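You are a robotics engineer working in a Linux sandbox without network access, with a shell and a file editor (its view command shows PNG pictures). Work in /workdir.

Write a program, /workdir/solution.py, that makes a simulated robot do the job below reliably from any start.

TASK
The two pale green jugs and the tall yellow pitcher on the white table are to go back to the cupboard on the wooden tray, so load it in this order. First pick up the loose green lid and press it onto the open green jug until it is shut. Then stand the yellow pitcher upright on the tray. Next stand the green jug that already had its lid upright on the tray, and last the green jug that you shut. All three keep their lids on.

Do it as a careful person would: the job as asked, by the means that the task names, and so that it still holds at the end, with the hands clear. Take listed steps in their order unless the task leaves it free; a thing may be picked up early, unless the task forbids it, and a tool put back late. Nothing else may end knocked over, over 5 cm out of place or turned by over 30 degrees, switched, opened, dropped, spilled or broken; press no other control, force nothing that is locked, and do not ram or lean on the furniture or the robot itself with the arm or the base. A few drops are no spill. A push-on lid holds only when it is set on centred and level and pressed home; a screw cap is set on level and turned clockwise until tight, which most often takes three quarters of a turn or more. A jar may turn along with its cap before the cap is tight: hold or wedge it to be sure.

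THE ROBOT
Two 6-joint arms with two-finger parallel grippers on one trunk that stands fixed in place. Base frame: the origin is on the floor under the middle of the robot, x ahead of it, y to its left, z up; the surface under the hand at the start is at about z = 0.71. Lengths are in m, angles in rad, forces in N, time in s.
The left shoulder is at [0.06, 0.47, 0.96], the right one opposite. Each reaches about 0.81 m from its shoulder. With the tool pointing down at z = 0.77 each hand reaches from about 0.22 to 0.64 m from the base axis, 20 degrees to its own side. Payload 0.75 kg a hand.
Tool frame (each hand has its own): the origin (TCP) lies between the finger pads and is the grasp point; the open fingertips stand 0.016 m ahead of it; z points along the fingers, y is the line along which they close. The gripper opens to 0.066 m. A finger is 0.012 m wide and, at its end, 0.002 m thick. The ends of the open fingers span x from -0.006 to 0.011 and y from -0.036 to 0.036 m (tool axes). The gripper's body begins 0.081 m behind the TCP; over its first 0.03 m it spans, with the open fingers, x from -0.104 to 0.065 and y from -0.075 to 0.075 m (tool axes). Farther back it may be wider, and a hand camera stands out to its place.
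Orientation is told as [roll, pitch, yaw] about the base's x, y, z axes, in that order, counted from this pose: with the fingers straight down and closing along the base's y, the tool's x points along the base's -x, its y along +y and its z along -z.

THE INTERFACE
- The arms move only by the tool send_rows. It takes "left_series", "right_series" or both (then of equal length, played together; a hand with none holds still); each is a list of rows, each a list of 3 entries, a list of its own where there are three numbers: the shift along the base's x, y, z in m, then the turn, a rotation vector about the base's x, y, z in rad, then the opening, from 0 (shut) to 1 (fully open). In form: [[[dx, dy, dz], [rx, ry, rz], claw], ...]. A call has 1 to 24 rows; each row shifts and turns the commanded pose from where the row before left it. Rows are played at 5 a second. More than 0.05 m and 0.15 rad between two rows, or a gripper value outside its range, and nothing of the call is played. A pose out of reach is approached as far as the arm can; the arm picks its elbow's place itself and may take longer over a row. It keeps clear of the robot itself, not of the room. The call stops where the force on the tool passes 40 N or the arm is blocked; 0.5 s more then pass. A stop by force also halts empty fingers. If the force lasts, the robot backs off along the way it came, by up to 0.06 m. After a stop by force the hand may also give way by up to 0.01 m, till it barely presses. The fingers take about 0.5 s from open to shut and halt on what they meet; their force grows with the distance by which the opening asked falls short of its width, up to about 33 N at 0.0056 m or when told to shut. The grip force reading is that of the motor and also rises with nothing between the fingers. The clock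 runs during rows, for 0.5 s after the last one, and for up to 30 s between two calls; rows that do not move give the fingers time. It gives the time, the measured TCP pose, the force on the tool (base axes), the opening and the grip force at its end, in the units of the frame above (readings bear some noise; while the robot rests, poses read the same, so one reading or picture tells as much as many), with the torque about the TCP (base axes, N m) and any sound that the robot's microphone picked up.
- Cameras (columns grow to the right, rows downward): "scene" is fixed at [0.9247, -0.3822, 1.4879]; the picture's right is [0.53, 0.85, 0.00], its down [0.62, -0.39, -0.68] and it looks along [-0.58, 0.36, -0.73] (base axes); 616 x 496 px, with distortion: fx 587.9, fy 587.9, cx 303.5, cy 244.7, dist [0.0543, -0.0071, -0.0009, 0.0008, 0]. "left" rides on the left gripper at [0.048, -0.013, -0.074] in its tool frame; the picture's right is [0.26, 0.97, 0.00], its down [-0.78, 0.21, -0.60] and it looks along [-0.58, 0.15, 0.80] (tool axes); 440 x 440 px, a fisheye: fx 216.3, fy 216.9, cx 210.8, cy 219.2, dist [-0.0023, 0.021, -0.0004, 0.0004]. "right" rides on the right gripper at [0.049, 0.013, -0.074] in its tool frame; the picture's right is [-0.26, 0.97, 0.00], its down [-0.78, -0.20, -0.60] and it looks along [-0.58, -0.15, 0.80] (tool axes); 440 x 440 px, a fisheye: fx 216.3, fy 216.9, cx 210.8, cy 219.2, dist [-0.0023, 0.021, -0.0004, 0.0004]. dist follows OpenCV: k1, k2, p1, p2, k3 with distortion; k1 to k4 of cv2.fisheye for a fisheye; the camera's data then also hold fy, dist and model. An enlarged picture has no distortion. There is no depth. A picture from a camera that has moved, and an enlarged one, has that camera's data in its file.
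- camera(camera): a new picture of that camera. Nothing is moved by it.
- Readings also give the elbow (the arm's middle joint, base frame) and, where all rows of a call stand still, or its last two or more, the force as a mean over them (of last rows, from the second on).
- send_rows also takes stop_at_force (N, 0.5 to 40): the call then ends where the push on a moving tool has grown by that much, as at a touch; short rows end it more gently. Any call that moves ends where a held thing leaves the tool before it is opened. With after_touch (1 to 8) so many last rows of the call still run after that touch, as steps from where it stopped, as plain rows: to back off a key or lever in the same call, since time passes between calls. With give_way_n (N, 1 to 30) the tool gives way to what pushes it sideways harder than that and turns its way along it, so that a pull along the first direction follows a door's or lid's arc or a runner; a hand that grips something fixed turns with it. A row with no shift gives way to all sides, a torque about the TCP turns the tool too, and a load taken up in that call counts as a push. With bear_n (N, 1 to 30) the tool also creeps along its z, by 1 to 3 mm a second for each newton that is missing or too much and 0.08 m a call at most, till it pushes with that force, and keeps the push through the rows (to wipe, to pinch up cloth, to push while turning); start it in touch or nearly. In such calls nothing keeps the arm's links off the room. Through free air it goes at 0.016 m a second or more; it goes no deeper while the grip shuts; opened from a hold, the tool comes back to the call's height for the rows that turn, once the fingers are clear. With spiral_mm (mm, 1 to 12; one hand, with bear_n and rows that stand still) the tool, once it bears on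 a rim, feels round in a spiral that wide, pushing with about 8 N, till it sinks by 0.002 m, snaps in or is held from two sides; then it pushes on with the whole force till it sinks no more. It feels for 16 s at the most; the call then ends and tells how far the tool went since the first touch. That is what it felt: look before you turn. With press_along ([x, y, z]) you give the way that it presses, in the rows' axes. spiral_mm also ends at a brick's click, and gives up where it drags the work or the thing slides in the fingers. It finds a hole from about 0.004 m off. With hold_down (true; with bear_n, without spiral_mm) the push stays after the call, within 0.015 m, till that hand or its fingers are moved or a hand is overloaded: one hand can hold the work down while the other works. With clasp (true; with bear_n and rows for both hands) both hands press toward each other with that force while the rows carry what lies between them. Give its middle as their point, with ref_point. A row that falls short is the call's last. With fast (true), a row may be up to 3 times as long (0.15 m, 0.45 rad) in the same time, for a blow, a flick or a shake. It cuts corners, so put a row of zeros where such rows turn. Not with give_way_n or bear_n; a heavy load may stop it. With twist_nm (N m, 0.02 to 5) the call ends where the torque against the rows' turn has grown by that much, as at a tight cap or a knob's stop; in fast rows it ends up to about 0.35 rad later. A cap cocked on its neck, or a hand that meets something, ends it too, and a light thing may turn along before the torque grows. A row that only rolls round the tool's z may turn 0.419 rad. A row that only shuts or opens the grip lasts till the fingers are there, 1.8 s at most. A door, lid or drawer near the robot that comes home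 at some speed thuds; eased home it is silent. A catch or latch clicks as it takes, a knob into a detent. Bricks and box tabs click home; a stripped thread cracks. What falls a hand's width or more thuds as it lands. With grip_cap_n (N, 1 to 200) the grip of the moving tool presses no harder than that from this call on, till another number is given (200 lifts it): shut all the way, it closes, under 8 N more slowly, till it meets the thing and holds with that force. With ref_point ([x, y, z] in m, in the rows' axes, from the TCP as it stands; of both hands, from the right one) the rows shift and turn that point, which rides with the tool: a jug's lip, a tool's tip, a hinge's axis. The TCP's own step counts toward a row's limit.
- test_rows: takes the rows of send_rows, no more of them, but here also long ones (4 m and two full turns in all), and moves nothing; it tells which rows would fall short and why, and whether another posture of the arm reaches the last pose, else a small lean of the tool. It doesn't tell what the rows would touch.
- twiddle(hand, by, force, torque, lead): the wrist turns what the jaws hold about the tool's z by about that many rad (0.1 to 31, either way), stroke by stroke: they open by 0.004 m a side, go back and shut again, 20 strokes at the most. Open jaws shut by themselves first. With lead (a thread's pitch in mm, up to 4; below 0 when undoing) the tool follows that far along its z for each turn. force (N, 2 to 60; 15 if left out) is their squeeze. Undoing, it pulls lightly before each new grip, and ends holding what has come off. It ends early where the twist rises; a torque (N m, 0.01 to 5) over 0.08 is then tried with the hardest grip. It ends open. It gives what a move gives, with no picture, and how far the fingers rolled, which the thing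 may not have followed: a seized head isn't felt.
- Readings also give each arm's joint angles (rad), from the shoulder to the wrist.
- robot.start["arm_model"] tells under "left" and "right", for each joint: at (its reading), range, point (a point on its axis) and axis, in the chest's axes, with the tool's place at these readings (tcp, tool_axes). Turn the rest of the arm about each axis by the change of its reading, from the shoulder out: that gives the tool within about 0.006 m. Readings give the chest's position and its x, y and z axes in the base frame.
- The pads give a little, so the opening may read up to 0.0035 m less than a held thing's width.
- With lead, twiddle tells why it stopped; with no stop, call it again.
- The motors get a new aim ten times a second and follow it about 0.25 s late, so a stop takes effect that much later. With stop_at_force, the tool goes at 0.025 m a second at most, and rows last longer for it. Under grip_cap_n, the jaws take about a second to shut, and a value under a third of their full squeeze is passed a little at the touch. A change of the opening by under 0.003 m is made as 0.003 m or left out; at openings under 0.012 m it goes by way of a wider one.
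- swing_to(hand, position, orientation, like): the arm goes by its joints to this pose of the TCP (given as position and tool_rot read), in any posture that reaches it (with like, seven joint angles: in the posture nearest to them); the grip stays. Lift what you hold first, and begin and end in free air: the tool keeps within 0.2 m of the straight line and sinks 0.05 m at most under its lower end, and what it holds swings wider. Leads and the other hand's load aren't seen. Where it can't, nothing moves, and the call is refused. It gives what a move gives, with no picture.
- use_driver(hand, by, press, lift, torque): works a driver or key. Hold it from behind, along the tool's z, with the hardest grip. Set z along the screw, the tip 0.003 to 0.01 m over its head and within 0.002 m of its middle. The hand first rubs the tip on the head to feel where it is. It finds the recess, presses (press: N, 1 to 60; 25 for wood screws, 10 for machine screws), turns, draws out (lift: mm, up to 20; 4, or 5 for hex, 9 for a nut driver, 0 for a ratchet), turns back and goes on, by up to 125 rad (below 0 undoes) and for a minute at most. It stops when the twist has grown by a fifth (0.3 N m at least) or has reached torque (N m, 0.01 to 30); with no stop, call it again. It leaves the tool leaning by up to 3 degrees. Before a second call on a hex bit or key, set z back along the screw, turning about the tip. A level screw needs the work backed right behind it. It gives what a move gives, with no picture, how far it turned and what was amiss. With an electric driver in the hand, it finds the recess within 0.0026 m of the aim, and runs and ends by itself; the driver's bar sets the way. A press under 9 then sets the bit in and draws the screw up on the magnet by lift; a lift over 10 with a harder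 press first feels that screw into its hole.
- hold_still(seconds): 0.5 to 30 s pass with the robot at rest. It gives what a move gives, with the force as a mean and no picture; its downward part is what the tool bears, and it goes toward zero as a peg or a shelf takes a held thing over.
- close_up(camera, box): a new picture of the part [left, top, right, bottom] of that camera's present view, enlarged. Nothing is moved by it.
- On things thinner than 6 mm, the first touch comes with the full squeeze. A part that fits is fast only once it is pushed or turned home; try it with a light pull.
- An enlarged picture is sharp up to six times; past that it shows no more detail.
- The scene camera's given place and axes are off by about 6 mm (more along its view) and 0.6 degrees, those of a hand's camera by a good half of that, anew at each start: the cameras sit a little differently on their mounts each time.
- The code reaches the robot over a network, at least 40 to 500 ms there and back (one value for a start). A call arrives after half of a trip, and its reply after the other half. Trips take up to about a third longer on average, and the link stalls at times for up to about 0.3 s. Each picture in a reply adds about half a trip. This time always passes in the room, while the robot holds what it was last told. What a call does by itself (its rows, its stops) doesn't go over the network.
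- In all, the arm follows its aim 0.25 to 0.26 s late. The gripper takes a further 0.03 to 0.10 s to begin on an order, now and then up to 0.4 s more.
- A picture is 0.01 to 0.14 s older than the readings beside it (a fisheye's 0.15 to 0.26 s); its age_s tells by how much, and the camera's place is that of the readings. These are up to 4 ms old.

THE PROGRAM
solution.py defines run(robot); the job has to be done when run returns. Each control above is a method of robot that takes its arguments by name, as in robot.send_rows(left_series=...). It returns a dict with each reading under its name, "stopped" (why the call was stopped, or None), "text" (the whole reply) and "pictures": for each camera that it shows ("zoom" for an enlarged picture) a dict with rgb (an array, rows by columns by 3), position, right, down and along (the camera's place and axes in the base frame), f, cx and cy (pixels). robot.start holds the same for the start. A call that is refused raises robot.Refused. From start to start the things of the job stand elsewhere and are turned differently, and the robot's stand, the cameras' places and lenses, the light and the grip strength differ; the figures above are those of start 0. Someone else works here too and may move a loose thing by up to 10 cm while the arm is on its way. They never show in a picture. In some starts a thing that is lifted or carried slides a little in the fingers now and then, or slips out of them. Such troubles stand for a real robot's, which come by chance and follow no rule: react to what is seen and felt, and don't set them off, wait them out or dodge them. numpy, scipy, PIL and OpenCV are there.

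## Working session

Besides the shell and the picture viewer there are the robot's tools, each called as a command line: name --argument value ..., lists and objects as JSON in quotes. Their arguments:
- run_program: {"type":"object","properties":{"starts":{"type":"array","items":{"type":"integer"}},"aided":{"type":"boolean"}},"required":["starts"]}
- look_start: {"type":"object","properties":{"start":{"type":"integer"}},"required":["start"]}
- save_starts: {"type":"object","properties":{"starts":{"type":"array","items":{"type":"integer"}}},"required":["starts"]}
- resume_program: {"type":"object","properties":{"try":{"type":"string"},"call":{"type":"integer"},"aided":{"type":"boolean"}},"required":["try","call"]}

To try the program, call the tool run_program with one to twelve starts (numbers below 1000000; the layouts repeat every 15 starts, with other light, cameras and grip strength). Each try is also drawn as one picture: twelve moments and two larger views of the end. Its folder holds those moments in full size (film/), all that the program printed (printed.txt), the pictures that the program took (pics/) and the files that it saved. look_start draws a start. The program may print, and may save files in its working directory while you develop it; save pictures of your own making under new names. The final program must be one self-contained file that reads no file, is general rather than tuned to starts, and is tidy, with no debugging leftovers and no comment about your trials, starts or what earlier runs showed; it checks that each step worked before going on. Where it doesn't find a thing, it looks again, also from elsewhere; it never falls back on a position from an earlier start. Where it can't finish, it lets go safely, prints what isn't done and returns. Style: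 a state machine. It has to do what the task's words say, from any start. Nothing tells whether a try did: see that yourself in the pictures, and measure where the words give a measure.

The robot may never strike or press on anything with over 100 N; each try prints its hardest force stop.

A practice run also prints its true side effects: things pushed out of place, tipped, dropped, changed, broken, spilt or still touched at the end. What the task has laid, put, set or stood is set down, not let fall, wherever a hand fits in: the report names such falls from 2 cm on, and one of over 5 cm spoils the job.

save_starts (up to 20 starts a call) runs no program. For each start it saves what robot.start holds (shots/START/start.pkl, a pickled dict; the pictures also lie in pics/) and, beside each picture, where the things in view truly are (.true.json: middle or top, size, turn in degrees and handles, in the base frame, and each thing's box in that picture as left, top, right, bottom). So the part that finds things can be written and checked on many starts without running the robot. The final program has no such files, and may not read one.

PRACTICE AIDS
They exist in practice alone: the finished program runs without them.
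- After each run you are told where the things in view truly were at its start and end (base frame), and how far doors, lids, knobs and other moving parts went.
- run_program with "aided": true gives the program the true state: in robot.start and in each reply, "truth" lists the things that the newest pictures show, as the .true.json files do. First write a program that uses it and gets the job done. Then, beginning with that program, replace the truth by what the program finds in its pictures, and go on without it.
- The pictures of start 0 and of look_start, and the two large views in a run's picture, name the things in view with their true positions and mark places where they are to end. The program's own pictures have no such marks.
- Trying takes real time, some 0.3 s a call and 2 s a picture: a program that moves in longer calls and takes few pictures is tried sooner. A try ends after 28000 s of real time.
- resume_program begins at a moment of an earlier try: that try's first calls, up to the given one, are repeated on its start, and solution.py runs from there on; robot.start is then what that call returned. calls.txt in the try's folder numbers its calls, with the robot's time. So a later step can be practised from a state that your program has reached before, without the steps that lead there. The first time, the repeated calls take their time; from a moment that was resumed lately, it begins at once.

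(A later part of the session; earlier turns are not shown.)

run_program --starts '[121935,232996,344057,455118,566179,677240,788301,899362,910418,131484,242545,353606]' --aided false

```text
start 121935: the program ran to its end; ended at 412 s after 249 calls; force stops 0; side effects: none; picture: runs/039_start121935/film.png
truly, at the start (base frame, m): jug middle [0.381, -0.235, 0.797], turned -90.0 degrees; pitcher middle [0.589, -0.225, 0.826], turned -90.0 degrees; tray top [0.49, -0.005, 0.719], turned 0.0 degrees; jug middle [0.349, 0.243, 0.797], turned 164.0 degrees; jug lid middle [0.344, 0.224, 0.882], turned 164.0 degrees; jug lid middle [0.43, -0.005, 0.745], turned -90.0 degrees; wooden tray middle [0.49, -0.005, 0.741], turned 0.0 degrees; pitcher lid middle [0.61, -0.225, 0.938], turned -90.0 degrees
truly, at the end (base frame, m): jug middle [0.352, -0.068, 0.806], turned -75.0 degrees; pitcher middle [0.572, -0.053, 0.835], turned -60.0 degrees; tray top [0.49, -0.005, 0.719], turned 0.0 degrees; jug middle [0.482, 0.066, 0.806], turned 125.0 degrees

start 232996: the program ran to its end; ended at 373 s after 258 calls; force stops 0; side effects: none; picture: runs/039_start232996/film.png
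truly, at the start (base frame, m): jug middle [0.431, -0.374, 0.797], turned -90.0 degrees; pitcher middle [0.639, -0.364, 0.826], turned -90.0 degrees; tray top [0.54, -0.144, 0.719], turned 0.0 degrees; jug middle [0.402, 0.113, 0.797], turned 146.0 degrees; jug lid middle [0.391, 0.097, 0.882], turned 146.0 degrees; jug lid middle [0.48, -0.144, 0.745], turned -90.0 degrees; wooden tray middle [0.54, -0.144, 0.741], turned 0.0 degrees; pitcher lid middle [0.66, -0.364, 0.938], turned -90.0 degrees
truly, at the end (base frame, m): jug middle [0.404, -0.211, 0.806], turned -60.0 degrees; pitcher middle [0.619, -0.186, 0.835], turned -77.0 degrees; jug middle [0.519, -0.064, 0.806], turned 168.0 degrees

start 344057: the program ran to its end; ended at 432 s after 282 calls; force stops 0; side effects: none; picture: runs/039_start344057/film.png
truly, at the start (base frame, m): jug middle [0.338, -0.14, 0.797], turned -135.0 degrees; pitcher middle [0.493, -0.281, 0.826], turned -135.0 degrees; tray top [0.578, -0.055, 0.719], turned -45.0 degrees; jug middle [0.662, 0.242, 0.797], turned -34.0 degrees; pitcher lid middle [0.508, -0.296, 0.938], turned -135.0 degrees; jug lid middle [0.536, -0.013, 0.745], turned -135.0 degrees; jug lid middle [0.672, 0.258, 0.882], turned -34.0 degrees; wooden tray middle [0.578, -0.055, 0.741], turned -45.0 degrees
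truly, at the end (base frame, m): jug middle [0.439, -0.003, 0.806], turned -124.0 degrees; pitcher middle [0.604, -0.161, 0.835], turned -75.0 degrees; tray top [0.578, -0.055, 0.719], turned -45.0 degrees; jug middle [0.597, -0.012, 0.806], turned -30.0 degrees

start 455118: the program ran to its end; ended at 382 s after 259 calls; force stops 0; side effects: none; picture: runs/039_start455118/film.png
truly, at the start (base frame, m): jug middle [0.43, -0.272, 0.797], turned -90.0 degrees; pitcher middle [0.639, -0.262, 0.826], turned -90.0 degrees; tray top [0.54, -0.042, 0.719], turned 0.0 degrees; jug middle [0.391, 0.214, 0.797], turned -105.0 degrees; jug lid middle [0.41, 0.209, 0.882], turned -105.0 degrees; jug lid middle [0.48, -0.042, 0.745], turned -90.0 degrees; pitcher lid middle [0.66, -0.262, 0.938], turned -90.0 degrees; wooden tray middle [0.54, -0.042, 0.741], turned 0.0 degrees
truly, at the end (base frame, m): jug middle [0.403, -0.108, 0.806], turned -63.0 degrees; pitcher middle [0.62, -0.086, 0.835], turned -77.0 degrees; tray top [0.54, -0.042, 0.719], turned 0.0 degrees; jug middle [0.5, 0.026, 0.806], turned -104.0 degrees

start 566179: the program ran to its end; ended at 355 s after 248 calls; force stops 0; side effects: none; picture: runs/039_start566179/film.png
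truly, at the start (base frame, m): jug middle [0.431, -0.328, 0.797], turned -90.0 degrees; pitcher middle [0.639, -0.318, 0.826], turned -90.0 degrees; tray top [0.54, -0.098, 0.719], turned 0.0 degrees; jug middle [0.402, 0.233, 0.797], turned -67.0 degrees; jug lid middle [0.42, 0.241, 0.882], turned -67.0 degrees; jug lid middle [0.48, -0.098, 0.745], turned -90.0 degrees; pitcher lid middle [0.66, -0.318, 0.938], turned -90.0 degrees; wooden tray middle [0.54, -0.098, 0.741], turned 0.0 degrees
truly, at the end (base frame, m): jug middle [0.403, -0.167, 0.806], turned -60.0 degrees; pitcher middle [0.64, -0.144, 0.835], turned -75.0 degrees; tray top [0.54, -0.098, 0.719], turned 0.0 degrees; jug middle [0.519, -0.039, 0.806], turned -81.0 degrees

start 677240: the program ran to its end; ended at 398 s after 247 calls; force stops 0; side effects: none; picture: runs/039_start677240/film.png
truly, at the start (base frame, m): jug middle [0.43, -0.39, 0.797], turned -90.0 degrees; pitcher middle [0.639, -0.38, 0.826], turned -90.0 degrees; tray top [0.54, -0.16, 0.719], turned 0.0 degrees; jug middle [0.422, 0.142, 0.797], turned 143.0 degrees; jug lid middle [0.41, 0.127, 0.882], turned 143.0 degrees; jug lid middle [0.48, -0.16, 0.745], turned -90.0 degrees; pitcher lid middle [0.66, -0.38, 0.938], turned -90.0 degrees; wooden tray middle [0.54, -0.16, 0.741], turned 0.0 degrees
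truly, at the end (base frame, m): jug middle [0.404, -0.228, 0.806], turned -60.0 degrees; pitcher middle [0.622, -0.21, 0.835], turned -52.0 degrees; tray top [0.54, -0.16, 0.719], turned 0.0 degrees; jug middle [0.532, -0.086, 0.806], turned 132.0 degrees; jug lid middle [0.421, -0.219, 0.891], turned -46.0 degrees

start 788301: the program ran to its end; ended at 369 s after 253 calls; force stops 0; side effects: none; picture: runs/039_start788301/film.png
truly, at the start (base frame, m): jug middle [0.38, -0.237, 0.797], turned -90.0 degrees; pitcher middle [0.589, -0.227, 0.826], turned -90.0 degrees; tray top [0.49, -0.007, 0.719], turned 0.0 degrees; jug middle [0.322, 0.268, 0.797], turned 114.0 degrees; pitcher lid middle [0.61, -0.227, 0.938], turned -90.0 degrees; jug lid middle [0.304, 0.26, 0.882], turned 114.0 degrees; jug lid middle [0.43, -0.007, 0.745], turned -90.0 degrees; wooden tray middle [0.49, -0.007, 0.741], turned 0.0 degrees
truly, at the end (base frame, m): jug middle [0.35, -0.073, 0.806], turned -74.0 degrees; pitcher middle [0.571, -0.057, 0.835], turned -61.0 degrees; tray top [0.49, -0.007, 0.719], turned 0.0 degrees; jug middle [0.486, 0.061, 0.806], turned 114.0 degrees

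start 899362: the program ran to its end; ended at 394 s after 253 calls; force stops 0; side effects: none; picture: runs/039_start899362/film.png
truly, at the start (base frame, m): jug middle [0.302, -0.095, 0.797], turned -135.0 degrees; pitcher middle [0.456, -0.235, 0.826], turned -135.0 degrees; tray top [0.542, -0.01, 0.719], turned -45.0 degrees; jug middle [0.611, 0.333, 0.797], turned 129.0 degrees; pitcher lid middle [0.471, -0.25, 0.938], turned -135.0 degrees; jug lid middle [0.499, 0.033, 0.745], turned -135.0 degrees; wooden tray middle [0.542, -0.01, 0.741], turned -45.0 degrees; jug lid middle [0.596, 0.32, 0.882], turned 129.0 degrees
truly, at the end (base frame, m): jug middle [0.404, 0.041, 0.806], turned -120.0 degrees; pitcher middle [0.567, -0.112, 0.835], turned -75.0 degrees; tray top [0.542, -0.01, 0.719], turned -45.0 degrees; jug middle [0.576, 0.063, 0.806], turned 126.0 degrees

start 910418: the program ran to its end; ended at 461 s after 255 calls; force stops 0; side effects: none; picture: runs/039_start910418/film.png
truly, at the start (base frame, m): jug middle [0.43, -0.334, 0.797], turned -90.0 degrees; pitcher middle [0.639, -0.324, 0.826], turned -90.0 degrees; tray top [0.54, -0.104, 0.719], turned 0.0 degrees; jug middle [0.374, 0.235, 0.797], turned 159.0 degrees; jug lid middle [0.367, 0.217, 0.882], turned 159.0 degrees; jug lid middle [0.48, -0.104, 0.745], turned -90.0 degrees; wooden tray middle [0.54, -0.104, 0.741], turned 0.0 degrees; pitcher lid middle [0.66, -0.324, 0.938], turned -90.0 degrees
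truly, at the end (base frame, m): jug middle [0.407, -0.167, 0.806], turned -74.0 degrees; pitcher middle [0.642, -0.148, 0.835], turned -75.0 degrees; tray top [0.54, -0.104, 0.719], turned 0.0 degrees; jug middle [0.536, -0.035, 0.806], turned 116.0 degrees

start 131484: the program ran to its end; ended at 353 s after 253 calls; force stops 0; side effects: none; picture: runs/039_start131484/film.png
truly, at the start (base frame, m): jug middle [0.43, -0.394, 0.797], turned -90.0 degrees; pitcher middle [0.639, -0.384, 0.826], turned -90.0 degrees; tray top [0.54, -0.164, 0.719], turned 0.0 degrees; jug middle [0.393, 0.135, 0.797], turned -132.0 degrees; jug lid middle [0.407, 0.122, 0.882], turned -132.0 degrees; pitcher lid middle [0.66, -0.384, 0.938], turned -90.0 degrees; jug lid middle [0.48, -0.164, 0.745], turned -90.0 degrees; wooden tray middle [0.54, -0.164, 0.741], turned 0.0 degrees
truly, at the end (base frame, m): jug middle [0.406, -0.229, 0.806], turned -76.0 degrees; pitcher middle [0.624, -0.217, 0.835], turned -49.0 degrees; tray top [0.54, -0.164, 0.719], turned 0.0 degrees; jug middle [0.5, -0.102, 0.806], turned -93.0 degrees; jug lid middle [0.425, -0.224, 0.891], turned -60.0 degrees

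start 242545: the program ran to its end; ended at 455 s after 267 calls; force stops 0; side effects: none; picture: runs/039_start242545/film.png
truly, at the start (base frame, m): jug middle [0.43, -0.303, 0.797], turned -90.0 degrees; pitcher middle [0.639, -0.293, 0.826], turned -90.0 degrees; tray top [0.54, -0.073, 0.719], turned 0.0 degrees; jug middle [0.386, 0.224, 0.797], turned -46.0 degrees; jug lid middle [0.4, 0.238, 0.882], turned -46.0 degrees; jug lid middle [0.48, -0.073, 0.745], turned -90.0 degrees; pitcher lid middle [0.66, -0.293, 0.938], turned -90.0 degrees; wooden tray middle [0.54, -0.073, 0.741], turned 0.0 degrees
truly, at the end (base frame, m): jug middle [0.406, -0.136, 0.806], turned -75.0 degrees; pitcher middle [0.641, -0.115, 0.835], turned -76.0 degrees; tray top [0.54, -0.073, 0.719], turned 0.0 degrees; jug middle [0.515, 0.004, 0.806], turned -158.0 degrees

start 353606: the program ran to its end; ended at 386 s after 249 calls; force stops 0; side effects: none; picture: runs/039_start353606/film.png
truly, at the start (base frame, m): jug middle [0.296, -0.101, 0.797], turned -135.0 degrees; pitcher middle [0.45, -0.241, 0.826], turned -135.0 degrees; tray top [0.536, -0.016, 0.719], turned -45.0 degrees; jug middle [0.692, 0.332, 0.797], turned 111.0 degrees; pitcher lid middle [0.465, -0.256, 0.938], turned -135.0 degrees; jug lid middle [0.494, 0.027, 0.745], turned -135.0 degrees; wooden tray middle [0.536, -0.016, 0.741], turned -45.0 degrees
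truly, at the end (base frame, m): jug middle [0.399, 0.039, 0.806], turned -125.0 degrees; pitcher middle [0.562, -0.117, 0.835], turned -75.0 degrees; tray top [0.536, -0.016, 0.719], turned -45.0 degrees; jug middle [0.584, 0.033, 0.806], turned 65.0 degrees
```

run_program --starts '[464712,575728,686744,797747,808762,919781,142857,253873,364889,475892,586907,697921]' --aided false

```text
start 464712: the program ran to its end; ended at 387 s after 241 calls; force stops 0; side effects: none; picture: runs/040_start464712/film.png
truly, at the start (base frame, m): jug middle [0.43, -0.333, 0.797], turned -90.0 degrees; pitcher middle [0.639, -0.323, 0.826], turned -90.0 degrees; tray top [0.54, -0.103, 0.719], turned 0.0 degrees; jug middle [0.414, 0.158, 0.797], turned 8.0 degrees; jug lid middle [0.411, 0.177, 0.882], turned 8.0 degrees; jug lid middle [0.48, -0.103, 0.745], turned -90.0 degrees; pitcher lid middle [0.66, -0.323, 0.938], turned -90.0 degrees; wooden tray middle [0.54, -0.103, 0.741], turned 0.0 degrees
truly, at the end (base frame, m): jug middle [0.404, -0.169, 0.806], turned -61.0 degrees; pitcher middle [0.642, -0.145, 0.835], turned -77.0 degrees; tray top [0.54, -0.103, 0.719], turned 0.0 degrees; jug middle [0.536, -0.053, 0.806], turned -12.0 degrees

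start 575728: the program ran to its end; ended at 464 s after 248 calls; force stops 0; side effects: none; picture: runs/040_start575728/film.png
truly, at the start (base frame, m): jug middle [0.43, -0.298, 0.797], turned -90.0 degrees; pitcher middle [0.639, -0.288, 0.826], turned -90.0 degrees; tray top [0.54, -0.068, 0.719], turned 0.0 degrees; jug middle [0.394, 0.232, 0.797], turned -127.0 degrees; jug lid middle [0.409, 0.22, 0.882], turned -127.0 degrees; jug lid middle [0.48, -0.068, 0.745], turned -90.0 degrees; pitcher lid middle [0.66, -0.288, 0.938], turned -90.0 degrees; wooden tray middle [0.54, -0.068, 0.741], turned 0.0 degrees
truly, at the end (base frame, m): jug middle [0.407, -0.133, 0.806], turned -44.0 degrees; pitcher middle [0.621, -0.113, 0.835], turned -75.0 degrees; tray top [0.54, -0.068, 0.719], turned 0.0 degrees; jug middle [0.504, 0.005, 0.806], turned -113.0 degrees

start 686744: the program ran to its end; ended at 367 s after 264 calls; force stops 0; side effects: none; picture: runs/040_start686744/film.png
truly, at the start (base frame, m): jug middle [0.381, -0.261, 0.797], turned -90.0 degrees; pitcher middle [0.589, -0.251, 0.826], turned -90.0 degrees; tray top [0.49, -0.031, 0.719], turned 0.0 degrees; jug middle [0.369, 0.238, 0.797], turned 46.0 degrees; jug lid middle [0.355, 0.252, 0.882], turned 46.0 degrees; jug lid middle [0.43, -0.031, 0.745], turned -90.0 degrees; wooden tray middle [0.49, -0.031, 0.741], turned 0.0 degrees; pitcher lid middle [0.61, -0.251, 0.938], turned -90.0 degrees
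truly, at the end (base frame, m): jug middle [0.354, -0.096, 0.806], turned -76.0 degrees; pitcher middle [0.572, -0.081, 0.835], turned -61.0 degrees; tray top [0.49, -0.031, 0.719], turned 0.0 degrees; jug middle [0.489, 0.035, 0.806], turned 106.0 degrees

start 797747: the program ran to its end; ended at 387 s after 272 calls; force stops 0; side effects: none; picture: runs/040_start797747/film.png
truly, at the start (base frame, m): jug middle [0.338, -0.14, 0.797], turned -135.0 degrees; pitcher middle [0.493, -0.281, 0.826], turned -135.0 degrees; tray top [0.578, -0.055, 0.719], turned -45.0 degrees; jug middle [0.662, 0.242, 0.797], turned -34.0 degrees; pitcher lid middle [0.508, -0.296, 0.938], turned -135.0 degrees; jug lid middle [0.536, -0.013, 0.745], turned -135.0 degrees; jug lid middle [0.672, 0.258, 0.882], turned -34.0 degrees; wooden tray middle [0.578, -0.055, 0.741], turned -45.0 degrees
truly, at the end (base frame, m): jug middle [0.44, -0.001, 0.806], turned -125.0 degrees; pitcher middle [0.601, -0.152, 0.835], turned -95.0 degrees; tray top [0.578, -0.055, 0.719], turned -45.0 degrees; jug middle [0.597, -0.011, 0.806], turned -34.0 degrees

start 808762: the program ran to its end; ended at 388 s after 259 calls; force stops 0; side effects: none; picture: runs/040_start808762/film.png
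truly, at the start (base frame, m): jug middle [0.302, -0.095, 0.797], turned -135.0 degrees; pitcher middle [0.456, -0.235, 0.826], turned -135.0 degrees; tray top [0.542, -0.01, 0.719], turned -45.0 degrees; jug middle [0.611, 0.333, 0.797], turned 129.0 degrees; pitcher lid middle [0.471, -0.25, 0.938], turned -135.0 degrees; jug lid middle [0.499, 0.033, 0.745], turned -135.0 degrees; wooden tray middle [0.542, -0.01, 0.741], turned -45.0 degrees; jug lid middle [0.596, 0.32, 0.882], turned 129.0 degrees
truly, at the end (base frame, m): jug middle [0.404, 0.044, 0.806], turned -123.0 degrees; pitcher middle [0.572, -0.109, 0.835], turned -76.0 degrees; tray top [0.542, -0.01, 0.719], turned -45.0 degrees; jug middle [0.584, 0.061, 0.806], turned 130.0 degrees

start 919781: the program ran to its end; ended at 392 s after 246 calls; force stops 0; side effects: none; picture: runs/040_start919781/film.png
truly, at the start (base frame, m): jug middle [0.296, -0.101, 0.797], turned -135.0 degrees; pitcher middle [0.45, -0.241, 0.826], turned -135.0 degrees; tray top [0.536, -0.016, 0.719], turned -45.0 degrees; jug middle [0.692, 0.332, 0.797], turned 111.0 degrees; pitcher lid middle [0.465, -0.256, 0.938], turned -135.0 degrees; jug lid middle [0.494, 0.027, 0.745], turned -135.0 degrees; wooden tray middle [0.536, -0.016, 0.741], turned -45.0 degrees
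truly, at the end (base frame, m): jug middle [0.399, 0.04, 0.806], turned -126.0 degrees; pitcher middle [0.561, -0.116, 0.835], turned -75.0 degrees; tray top [0.536, -0.016, 0.719], turned -45.0 degrees; jug middle [0.585, 0.034, 0.806], turned 68.0 degrees

start 142857: the program ran to its end; ended at 498 s after 358 calls; force stops 1, the hardest at 40 N; side effects: none; picture: runs/040_start142857/film.png
truly, at the start (base frame, m): jug middle [0.43, -0.333, 0.797], turned -90.0 degrees; pitcher middle [0.639, -0.323, 0.826], turned -90.0 degrees; tray top [0.54, -0.103, 0.719], turned 0.0 degrees; jug middle [0.414, 0.158, 0.797], turned 8.0 degrees; jug lid middle [0.411, 0.177, 0.882], turned 8.0 degrees; jug lid middle [0.48, -0.103, 0.745], turned -90.0 degrees; pitcher lid middle [0.66, -0.323, 0.938], turned -90.0 degrees; wooden tray middle [0.54, -0.103, 0.741], turned 0.0 degrees
truly, at the end (base frame, m): jug middle [0.404, -0.171, 0.806], turned -64.0 degrees; pitcher middle [0.62, -0.148, 0.835], turned -77.0 degrees; tray top [0.54, -0.103, 0.719], turned 0.0 degrees; jug middle [0.503, -0.035, 0.806], turned -116.0 degrees
insert: the right arm was stopped: stopped in row 1 (right hand): the force on the tool passed its limit at 40 N (the readings are from after the stop); the commanded pose is now the measured one

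start 253873: the program ran to its end; ended at 351 s after 254 calls; force stops 0; side effects: none; picture: runs/040_start253873/film.png
truly, at the start (base frame, m): jug middle [0.431, -0.298, 0.797], turned -90.0 degrees; pitcher middle [0.639, -0.288, 0.826], turned -90.0 degrees; tray top [0.54, -0.068, 0.719], turned 0.0 degrees; jug middle [0.393, 0.232, 0.797], turned -127.0 degrees; jug lid middle [0.409, 0.22, 0.882], turned -127.0 degrees; jug lid middle [0.48, -0.068, 0.745], turned -90.0 degrees; pitcher lid middle [0.66, -0.288, 0.938], turned -90.0 degrees; wooden tray middle [0.54, -0.068, 0.741], turned 0.0 degrees
truly, at the end (base frame, m): jug middle [0.409, -0.133, 0.806], turned -61.0 degrees; pitcher middle [0.643, -0.111, 0.835], turned -78.0 degrees; tray top [0.54, -0.068, 0.719], turned 0.0 degrees; jug middle [0.502, -0.006, 0.806], turned -95.0 degrees

start 364889: the program ran to its end; ended at 361 s after 261 calls; force stops 0; side effects: none; picture: runs/040_start364889/film.png
truly, at the start (base frame, m): jug middle [0.381, -0.261, 0.797], turned -90.0 degrees; pitcher middle [0.589, -0.251, 0.826], turned -90.0 degrees; tray top [0.49, -0.031, 0.719], turned 0.0 degrees; jug middle [0.369, 0.238, 0.797], turned 46.0 degrees; jug lid middle [0.355, 0.252, 0.882], turned 46.0 degrees; pitcher lid middle [0.61, -0.251, 0.938], turned -90.0 degrees; jug lid middle [0.43, -0.031, 0.745], turned -90.0 degrees; wooden tray middle [0.49, -0.031, 0.741], turned 0.0 degrees
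truly, at the end (base frame, m): jug middle [0.36, -0.097, 0.806], turned -61.0 degrees; pitcher middle [0.572, -0.079, 0.835], turned -66.0 degrees; tray top [0.49, -0.031, 0.719], turned 0.0 degrees; jug middle [0.488, 0.034, 0.806], turned 102.0 degrees

start 475892: the program ran to its end; ended at 451 s after 261 calls; force stops 0; side effects: none; picture: runs/040_start475892/film.png
truly, at the start (base frame, m): jug middle [0.338, -0.14, 0.797], turned -135.0 degrees; pitcher middle [0.493, -0.281, 0.826], turned -135.0 degrees; tray top [0.578, -0.055, 0.719], turned -45.0 degrees; jug middle [0.661, 0.242, 0.797], turned -34.0 degrees; pitcher lid middle [0.508, -0.295, 0.938], turned -135.0 degrees; jug lid middle [0.536, -0.013, 0.745], turned -135.0 degrees; wooden tray middle [0.578, -0.055, 0.741], turned -45.0 degrees; jug lid middle [0.672, 0.258, 0.882], turned -34.0 degrees
truly, at the end (base frame, m): jug middle [0.437, -0.001, 0.806], turned -125.0 degrees; pitcher middle [0.602, -0.152, 0.835], turned -97.0 degrees; tray top [0.578, -0.055, 0.719], turned -45.0 degrees; jug middle [0.596, -0.014, 0.806], turned -34.0 degrees

start 586907: the program ran to its end; ended at 470 s after 275 calls; force stops 0; side effects: none; picture: runs/040_start586907/film.png
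truly, at the start (base frame, m): jug middle [0.338, -0.14, 0.797], turned -135.0 degrees; pitcher middle [0.493, -0.281, 0.826], turned -135.0 degrees; tray top [0.578, -0.055, 0.719], turned -45.0 degrees; jug middle [0.662, 0.242, 0.797], turned -34.0 degrees; pitcher lid middle [0.508, -0.296, 0.938], turned -135.0 degrees; jug lid middle [0.536, -0.013, 0.745], turned -135.0 degrees; wooden tray middle [0.578, -0.055, 0.741], turned -45.0 degrees
truly, at the end (base frame, m): jug middle [0.439, 0.003, 0.806], turned -126.0 degrees; pitcher middle [0.603, -0.154, 0.835], turned -76.0 degrees; tray top [0.578, -0.055, 0.719], turned -45.0 degrees; jug middle [0.583, 0.002, 0.806], turned -34.0 degrees

start 697921: the program ran to its end; ended at 486 s after 251 calls; force stops 0; side effects: none; picture: runs/040_start697921/film.png
truly, at the start (base frame, m): jug middle [0.43, -0.374, 0.797], turned -90.0 degrees; pitcher middle [0.639, -0.364, 0.826], turned -90.0 degrees; tray top [0.54, -0.144, 0.719], turned 0.0 degrees; jug middle [0.402, 0.113, 0.797], turned 146.0 degrees; jug lid middle [0.391, 0.097, 0.882], turned 146.0 degrees; jug lid middle [0.48, -0.144, 0.745], turned -90.0 degrees; pitcher lid middle [0.66, -0.364, 0.938], turned -90.0 degrees; wooden tray middle [0.54, -0.144, 0.741], turned 0.0 degrees
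truly, at the end (base frame, m): jug middle [0.406, -0.211, 0.806], turned -61.0 degrees; pitcher middle [0.626, -0.197, 0.835], turned -48.0 degrees; tray top [0.54, -0.144, 0.719], turned 0.0 degrees; jug middle [0.522, -0.063, 0.806], turned 167.0 degrees
```

```bash
cd /workdir; cmp solution.py tmp/final_039.py && echo same; ls runs/040_start142857 runs/040_start142857/film | head -60; cat runs/040_start142857/printed.txt; grep -n -i "stop\|force" runs/040_start142857/calls.txt | head -30
```

```text
same
runs/040_start142857:
calls.txt
film
film.png
pics
printed.txt
solution.py

runs/040_start142857/film:
00_0s.png
01_34s.png
02_77s.png
03_118s.png
04_160s.png
05_223s.png
06_289s.png
07_331s.png
08_376s.png
09_418s.png
10_463s.png
11_498s.png
insert: the right arm was stopped: stopped in row 1 (right hand): the force on the tool passed its limit at 40 N (the readings are from after the stop); the commanded pose is now the measured one
```

View /workdir/runs/040_start142857/film.png

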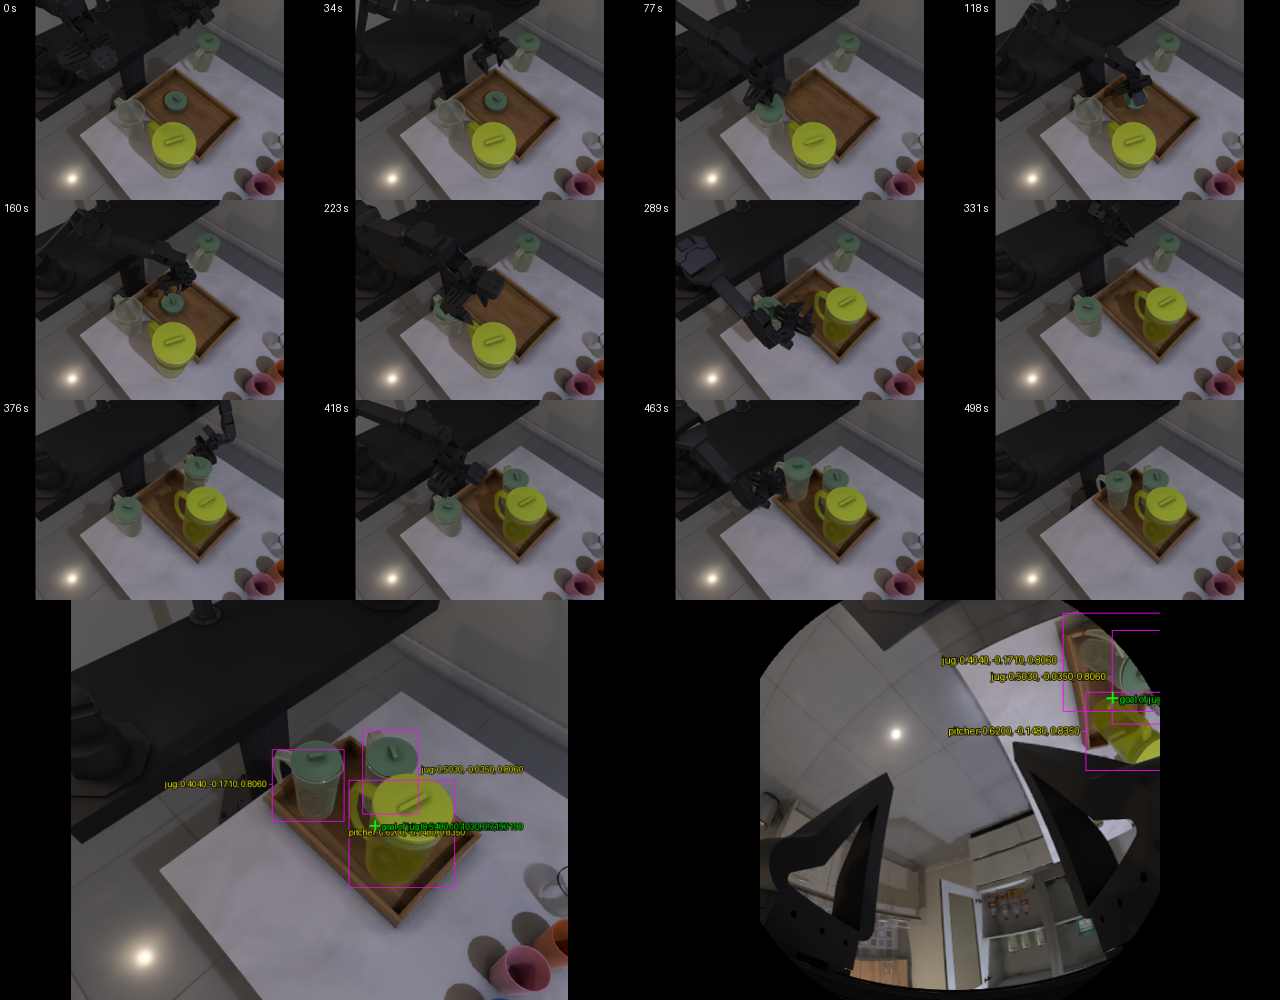

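```bash
cd /workdir; sed -n 40,100p runs/040_start142857/calls.txt | cut -c1-220; ls runs/040_start142857/pics | head -120 | tr '\n' ' '
```

```text
40 61.2 s send_rows
41 61.4 s camera
42 61.9 s close_up
43 62.5 s camera
44 66.3 s send_rows
45 67.9 s send_rows
46 68.7 s send_rows
47 69.6 s send_rows
48 70.4 s send_rows
49 71.2 s send_rows
50 72.0 s send_rows
51 72.1 s camera
52 72.7 s close_up
53 73.5 s camera
54 74.7 s send_rows
55 75.6 s send_rows
56 76.4 s send_rows
57 77.2 s send_rows
58 78.0 s send_rows
59 78.8 s send_rows
60 79.6 s send_rows
61 80.4 s send_rows
62 81.2 s send_rows
63 82.2 s send_rows
64 83.0 s send_rows
65 83.8 s send_rows
66 84.6 s send_rows
67 85.4 s send_rows
68 86.4 s send_rows
69 88.0 s send_rows
70 88.1 s camera
71 90.1 s close_up
72 92.2 s camera
73 96.3 s send_rows
74 97.1 s send_rows
75 97.9 s send_rows
76 98.7 s send_rows
77 99.5 s send_rows
78 100.3 s send_rows
79 101.1 s send_rows
80 101.9 s send_rows
81 102.7 s send_rows
82 103.7 s send_rows
83 104.5 s swing_to
84 105.8 s send_rows
85 110.6 s send_rows
86 112.2 s send_rows
87 112.3 s camera
88 114.8 s close_up
89 115.3 s camera
90 117.6 s send_rows
91 117.7 s camera
92 119.3 s close_up
93 119.8 s camera
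94 122.0 s send_rows
95 122.8 s send_rows
96 123.5 s send_rows
97 124.4 s send_rows
98 125.2 s send_rows
99 126.0 s send_rows
100 126.8 s send_rows
000_left.json 000_left.png 000_right.json 000_right.png 000_scene.json 000_scene.png 008_scene.json 008_scene.png 009_zoom.json 009_zoom.png 010_zoom.json 010_zoom.png 012_zoom.json 012_zoom.png 013_zoom.json 013_zoom.png 014_zoom.json 014_zoom.png 017_scene.json 017_scene.png 018_right.json 018_right.png 020_scene.json 020_scene.png 021_right.json 021_right.png 023_scene.json 023_scene.png 024_zoom.json 024_zoom.png 025_right.json 025_right.png 027_scene.json 027_scene.png 028_zoom.json 028_zoom.png 029_right.json 029_right.png 034_scene.json 034_scene.png 035_zoom.json 035_zoom.png 036_right.json 036_right.png 042_scene.json 042_scene.png 043_zoom.json 043_zoom.png 044_right.json 044_right.png 048_scene.json 048_scene.png 049_zoom.json 049_zoom.png 050_right.json 050_right.png 059_scene.json 059_scene.png 060_zoom.json 060_zoom.png 061_right.json 061_right.png 081_scene.json 081_scene.png 082_zoom.json 082_zoom.png 083_right.json 083_right.png 101_scene.json 101_scene.png 102_zoom.json 102_zoom.png 103_right.json 103_right.png 105_scene.json 105_scene.png 106_zoom.json 106_zoom.png 107_right.json 107_right.png 133_scene.json 133_scene.png 134_zoom.json 134_zoom.png 135_right.json 135_right.png 138_scene.json 138_scene.png 139_right.json 139_right.png 141_scene.json 141_scene.png 142_right.json 142_right.png 146_scene.json 146_scene.png 147_zoom.json 147_zoom.png 148_right.json 148_right.png 153_scene.json 153_scene.png 154_zoom.json 154_zoom.png 155_right.json 155_right.png 160_scene.json 160_scene.png 161_zoom.json 161_zoom.png 162_right.json 162_right.png 165_scene.json 165_scene.png 166_zoom.json 166_zoom.png 167_right.json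 167_right.png 174_scene.json 174_scene.png 
```

```bash
cd /workdir; wc -l solution.py; grep -n "^def \|^class \|^    def " solution.py | sed -n 1,200p
```

```text
1754 solution.py
19:class Setback(Exception):
23:class Stall(Setback):
29:def axis_turn(a, i, j):
37:def rot_y(a):
41:def rot_z(a):
45:def turn(vector):
49:def turn_vector(matrix):
53:def wrap(a, period=2 * np.pi):
57:def norm(v):
61:def unit(v):
65:def grid(*axes):
70:class Pose:
73:    def __init__(self, p=(0, 0, 0), R=np.eye(3)):
79:    def upright(x, y, z, yaw):
82:    def __getitem__(self, index):
85:    def __matmul__(self, other):
88:    def __call__(self, points):
92:    def inverse(self):
96:    def shifted(self, shift):
99:    def nudged(self, step):
103:    def offset_from(self, other):
107:    def line_to(self, other, count):
111:    def yaw(self):
115:def pointing(heading, lean, roll=0.0):
135:def shoulder(side):
139:def limbs(side, q):
150:def forward(side, q):
154:def jacobian(side, q):
158:def inverse(side, tool, bend):
175:def within_limits(q):
179:def sag(q):
183:def paced(path, step):
192:class Link:
195:    def __init__(self, robot):
200:    def call(self, control, **arguments):
210:class Arm:
213:    def __init__(self, link, side):
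220:    def reading(self, name):
224:    def read_pose(self):
228:    def joints(self):
237:    def bend(self):
241:    def opening(self):
245:    def lag(self):
250:    def strain(self, free_lag):
254:    def send(self, rows):
262:    def swing(self, q):
270:    def play(self, commands):
284:    def follow(self, path, step=0.06, resumes=3):
299:    def settle(self, goal, tolerance, tries=10):
308:    def bear_down(self, force):
312:    def relax(self, free_lag):
316:    def grip(self, opening):
326:class Part:
329:    def __init__(self, vertices, cue, pointer=False):
334:def lathe(*profile, count=60):
339:def slab(half_width, *outline):
343:def handle(cue, *sections):
348:def green_lid(z):
381:def fingers(opening, grown=False):
390:def arm_balls(side, q, opening):
421:class View:
424:    def __init__(self, picture, side=None):
437:    def project(self, points):
456:    def shows(self, pixels, margin=4):
459:    def behind_robot(self, points):
470:    def colours(self, pixels):
476:def logs(colours):
480:def cue_value(log_colours, cue):
484:def edge_score(cue, inner, middle, outer):
496:def silhouette(vertices, eye):
507:class Outline:
510:    def __init__(self, name, part, points, inward, hidden):
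514:def outlines(view, scene, wanted, gap=1.0):
561:def edge_profiles(view, outline, pose, reach):
579:def match_edges(view, outline, pose, reach):
596:def edge_misses(view, outline, pose, match):
606:def overhead(view, z, cell):
613:def disc_candidates(view, shape, foot, allowed, count=4):
633:def tray_candidate(view):
653:def handle_scores(view, scene, name, yaws):
668:def rib_scores(view, scene, name, yaws):
694:def block(name):
698:def standing(shift, spin):
703:class Thing:
706:    def __init__(self, shape, anchor, carrier=None):
712:    def miss(self):
717:class World:
720:    def __init__(self, link, arms):
735:    def put(self, name, pose, sigma, carrier=None):
743:    def stand(self, name, sigma):
748:    def loaded(self, name):
753:    def unclear(self):
759:    def strike(self, name):
766:    def shut_jug(self):
772:    def loosen(self, name, sigma):
775:    def tool(self, side, state=None, view=None):
783:    def camera(self, view, state):
788:    def pose(self, name, state=None, view=None):
797:    def grip(self, name):
801:    def in_tray(self, point, margin=0.0):
805:    def floor(self, x, y):
809:    def stage(self, view, state):
825:    def fit(self, view, names):
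866:    def adopt(self, state, cov):
871:    def absorb(self, view, trusted=()):
902:    def trace_slide(self, view, name):
911:    def search(self, view, name):
946:    def find_turn(self, view, name):
964:def support(name, found, hits):
997:def placed_solids(rows, pose=Pose()):
1003:def gaps_to(solids, points, radii):
1016:def skin(shape):
1029:def comfort(q):
1038:def roominess(gap):
1043:def best_of(hopes, loss):
1058:def backed_off(tool, distance):
1062:def pinch(shape, heading, lean):
1068:class Grasp:
1074:    def __init__(self, name, side, bend, hold, grip, value):
1078:class Planner:
1079:    def __init__(self, world):
1085:    def obstacles(self, side, skip=(), no_handle=None):
1102:    def gaps(side, q, solids, opening, load=None):
1113:    def gap(self, *arguments):
1116:    def route(self, side, start, goal, opening, load=None):
1145:    def viewpoint(self, side, point, variety=0.0):
1157:    def grasps(self, name, pivot, holds, **exempt):
1175:    def rib_grasps(self, name, worth=0):
1182:    def handle_grasps(self, name):
1192:    def best_grasp(grasps, sequel):
1203:    def stations(self, grasp):
1211:    def lid_grasp(self):
1219:    def lid_relay(self, side, bend, grip):
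1238:    def lid_turn(self, side, grip):
1248:    def vessel_grasp(self, name, slots):
1253:    def carriage(self, name, side, bend, grip, start, slots):
1285:    def is_free(self, name, side, pose):
1290:    def slots(self):
1311:class State(Enum):
1333:class Job:
1336:    def __init__(self, robot):
1346:    def run(self):
1363:    def look(self, camera, trusted=()):
1367:    def zoom(self, point, width):
1375:    def top(self, name):
1378:    def observe(self, name, width=0.3):
1385:    def undisturbed(self, name, tolerance, width=0.3):
1393:    def open_steps(self):
1396:    def open_slots(self):
1403:    def tool(self):
1407:    def held(self):
1411:    def gripping(self):
1414:    def check_hold(self):
1418:    def travel(self, goal):
1431:    def park(self):
1437:    def use(self, side):
1444:    def view_from_above(self, name, point, side, variety=0.0):
1451:    def joints_for(self, tools):
1457:    def glide(self, tool, tolerance=None):
1464:    def back_off(self):
1475:    def place_for(self, pose):
1479:    def lid_at(self, height, aside=(0, 0)):
1483:    def descend(self, touch, depth, most_strain):
1497:    def choose_grasp(self):
1502:    def start(self):
1509:    def survey(self):
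1538:    def choose(self):
1552:    def study(self):
1559:    def reach(self):
1573:    def take(self):
1593:    def lift(self):
1601:    def bring(self):
1616:    def pass_on(self):
1624:    def insert(self):
1642:    def press(self):
1657:    def carry(self):
1671:    def lower(self):
1686:    def release(self):
1695:    def recover(self):
1714:    def regrip(self):
1728:    def put_back(self):
1748:    def leave(self):
1753:def run(robot):
```

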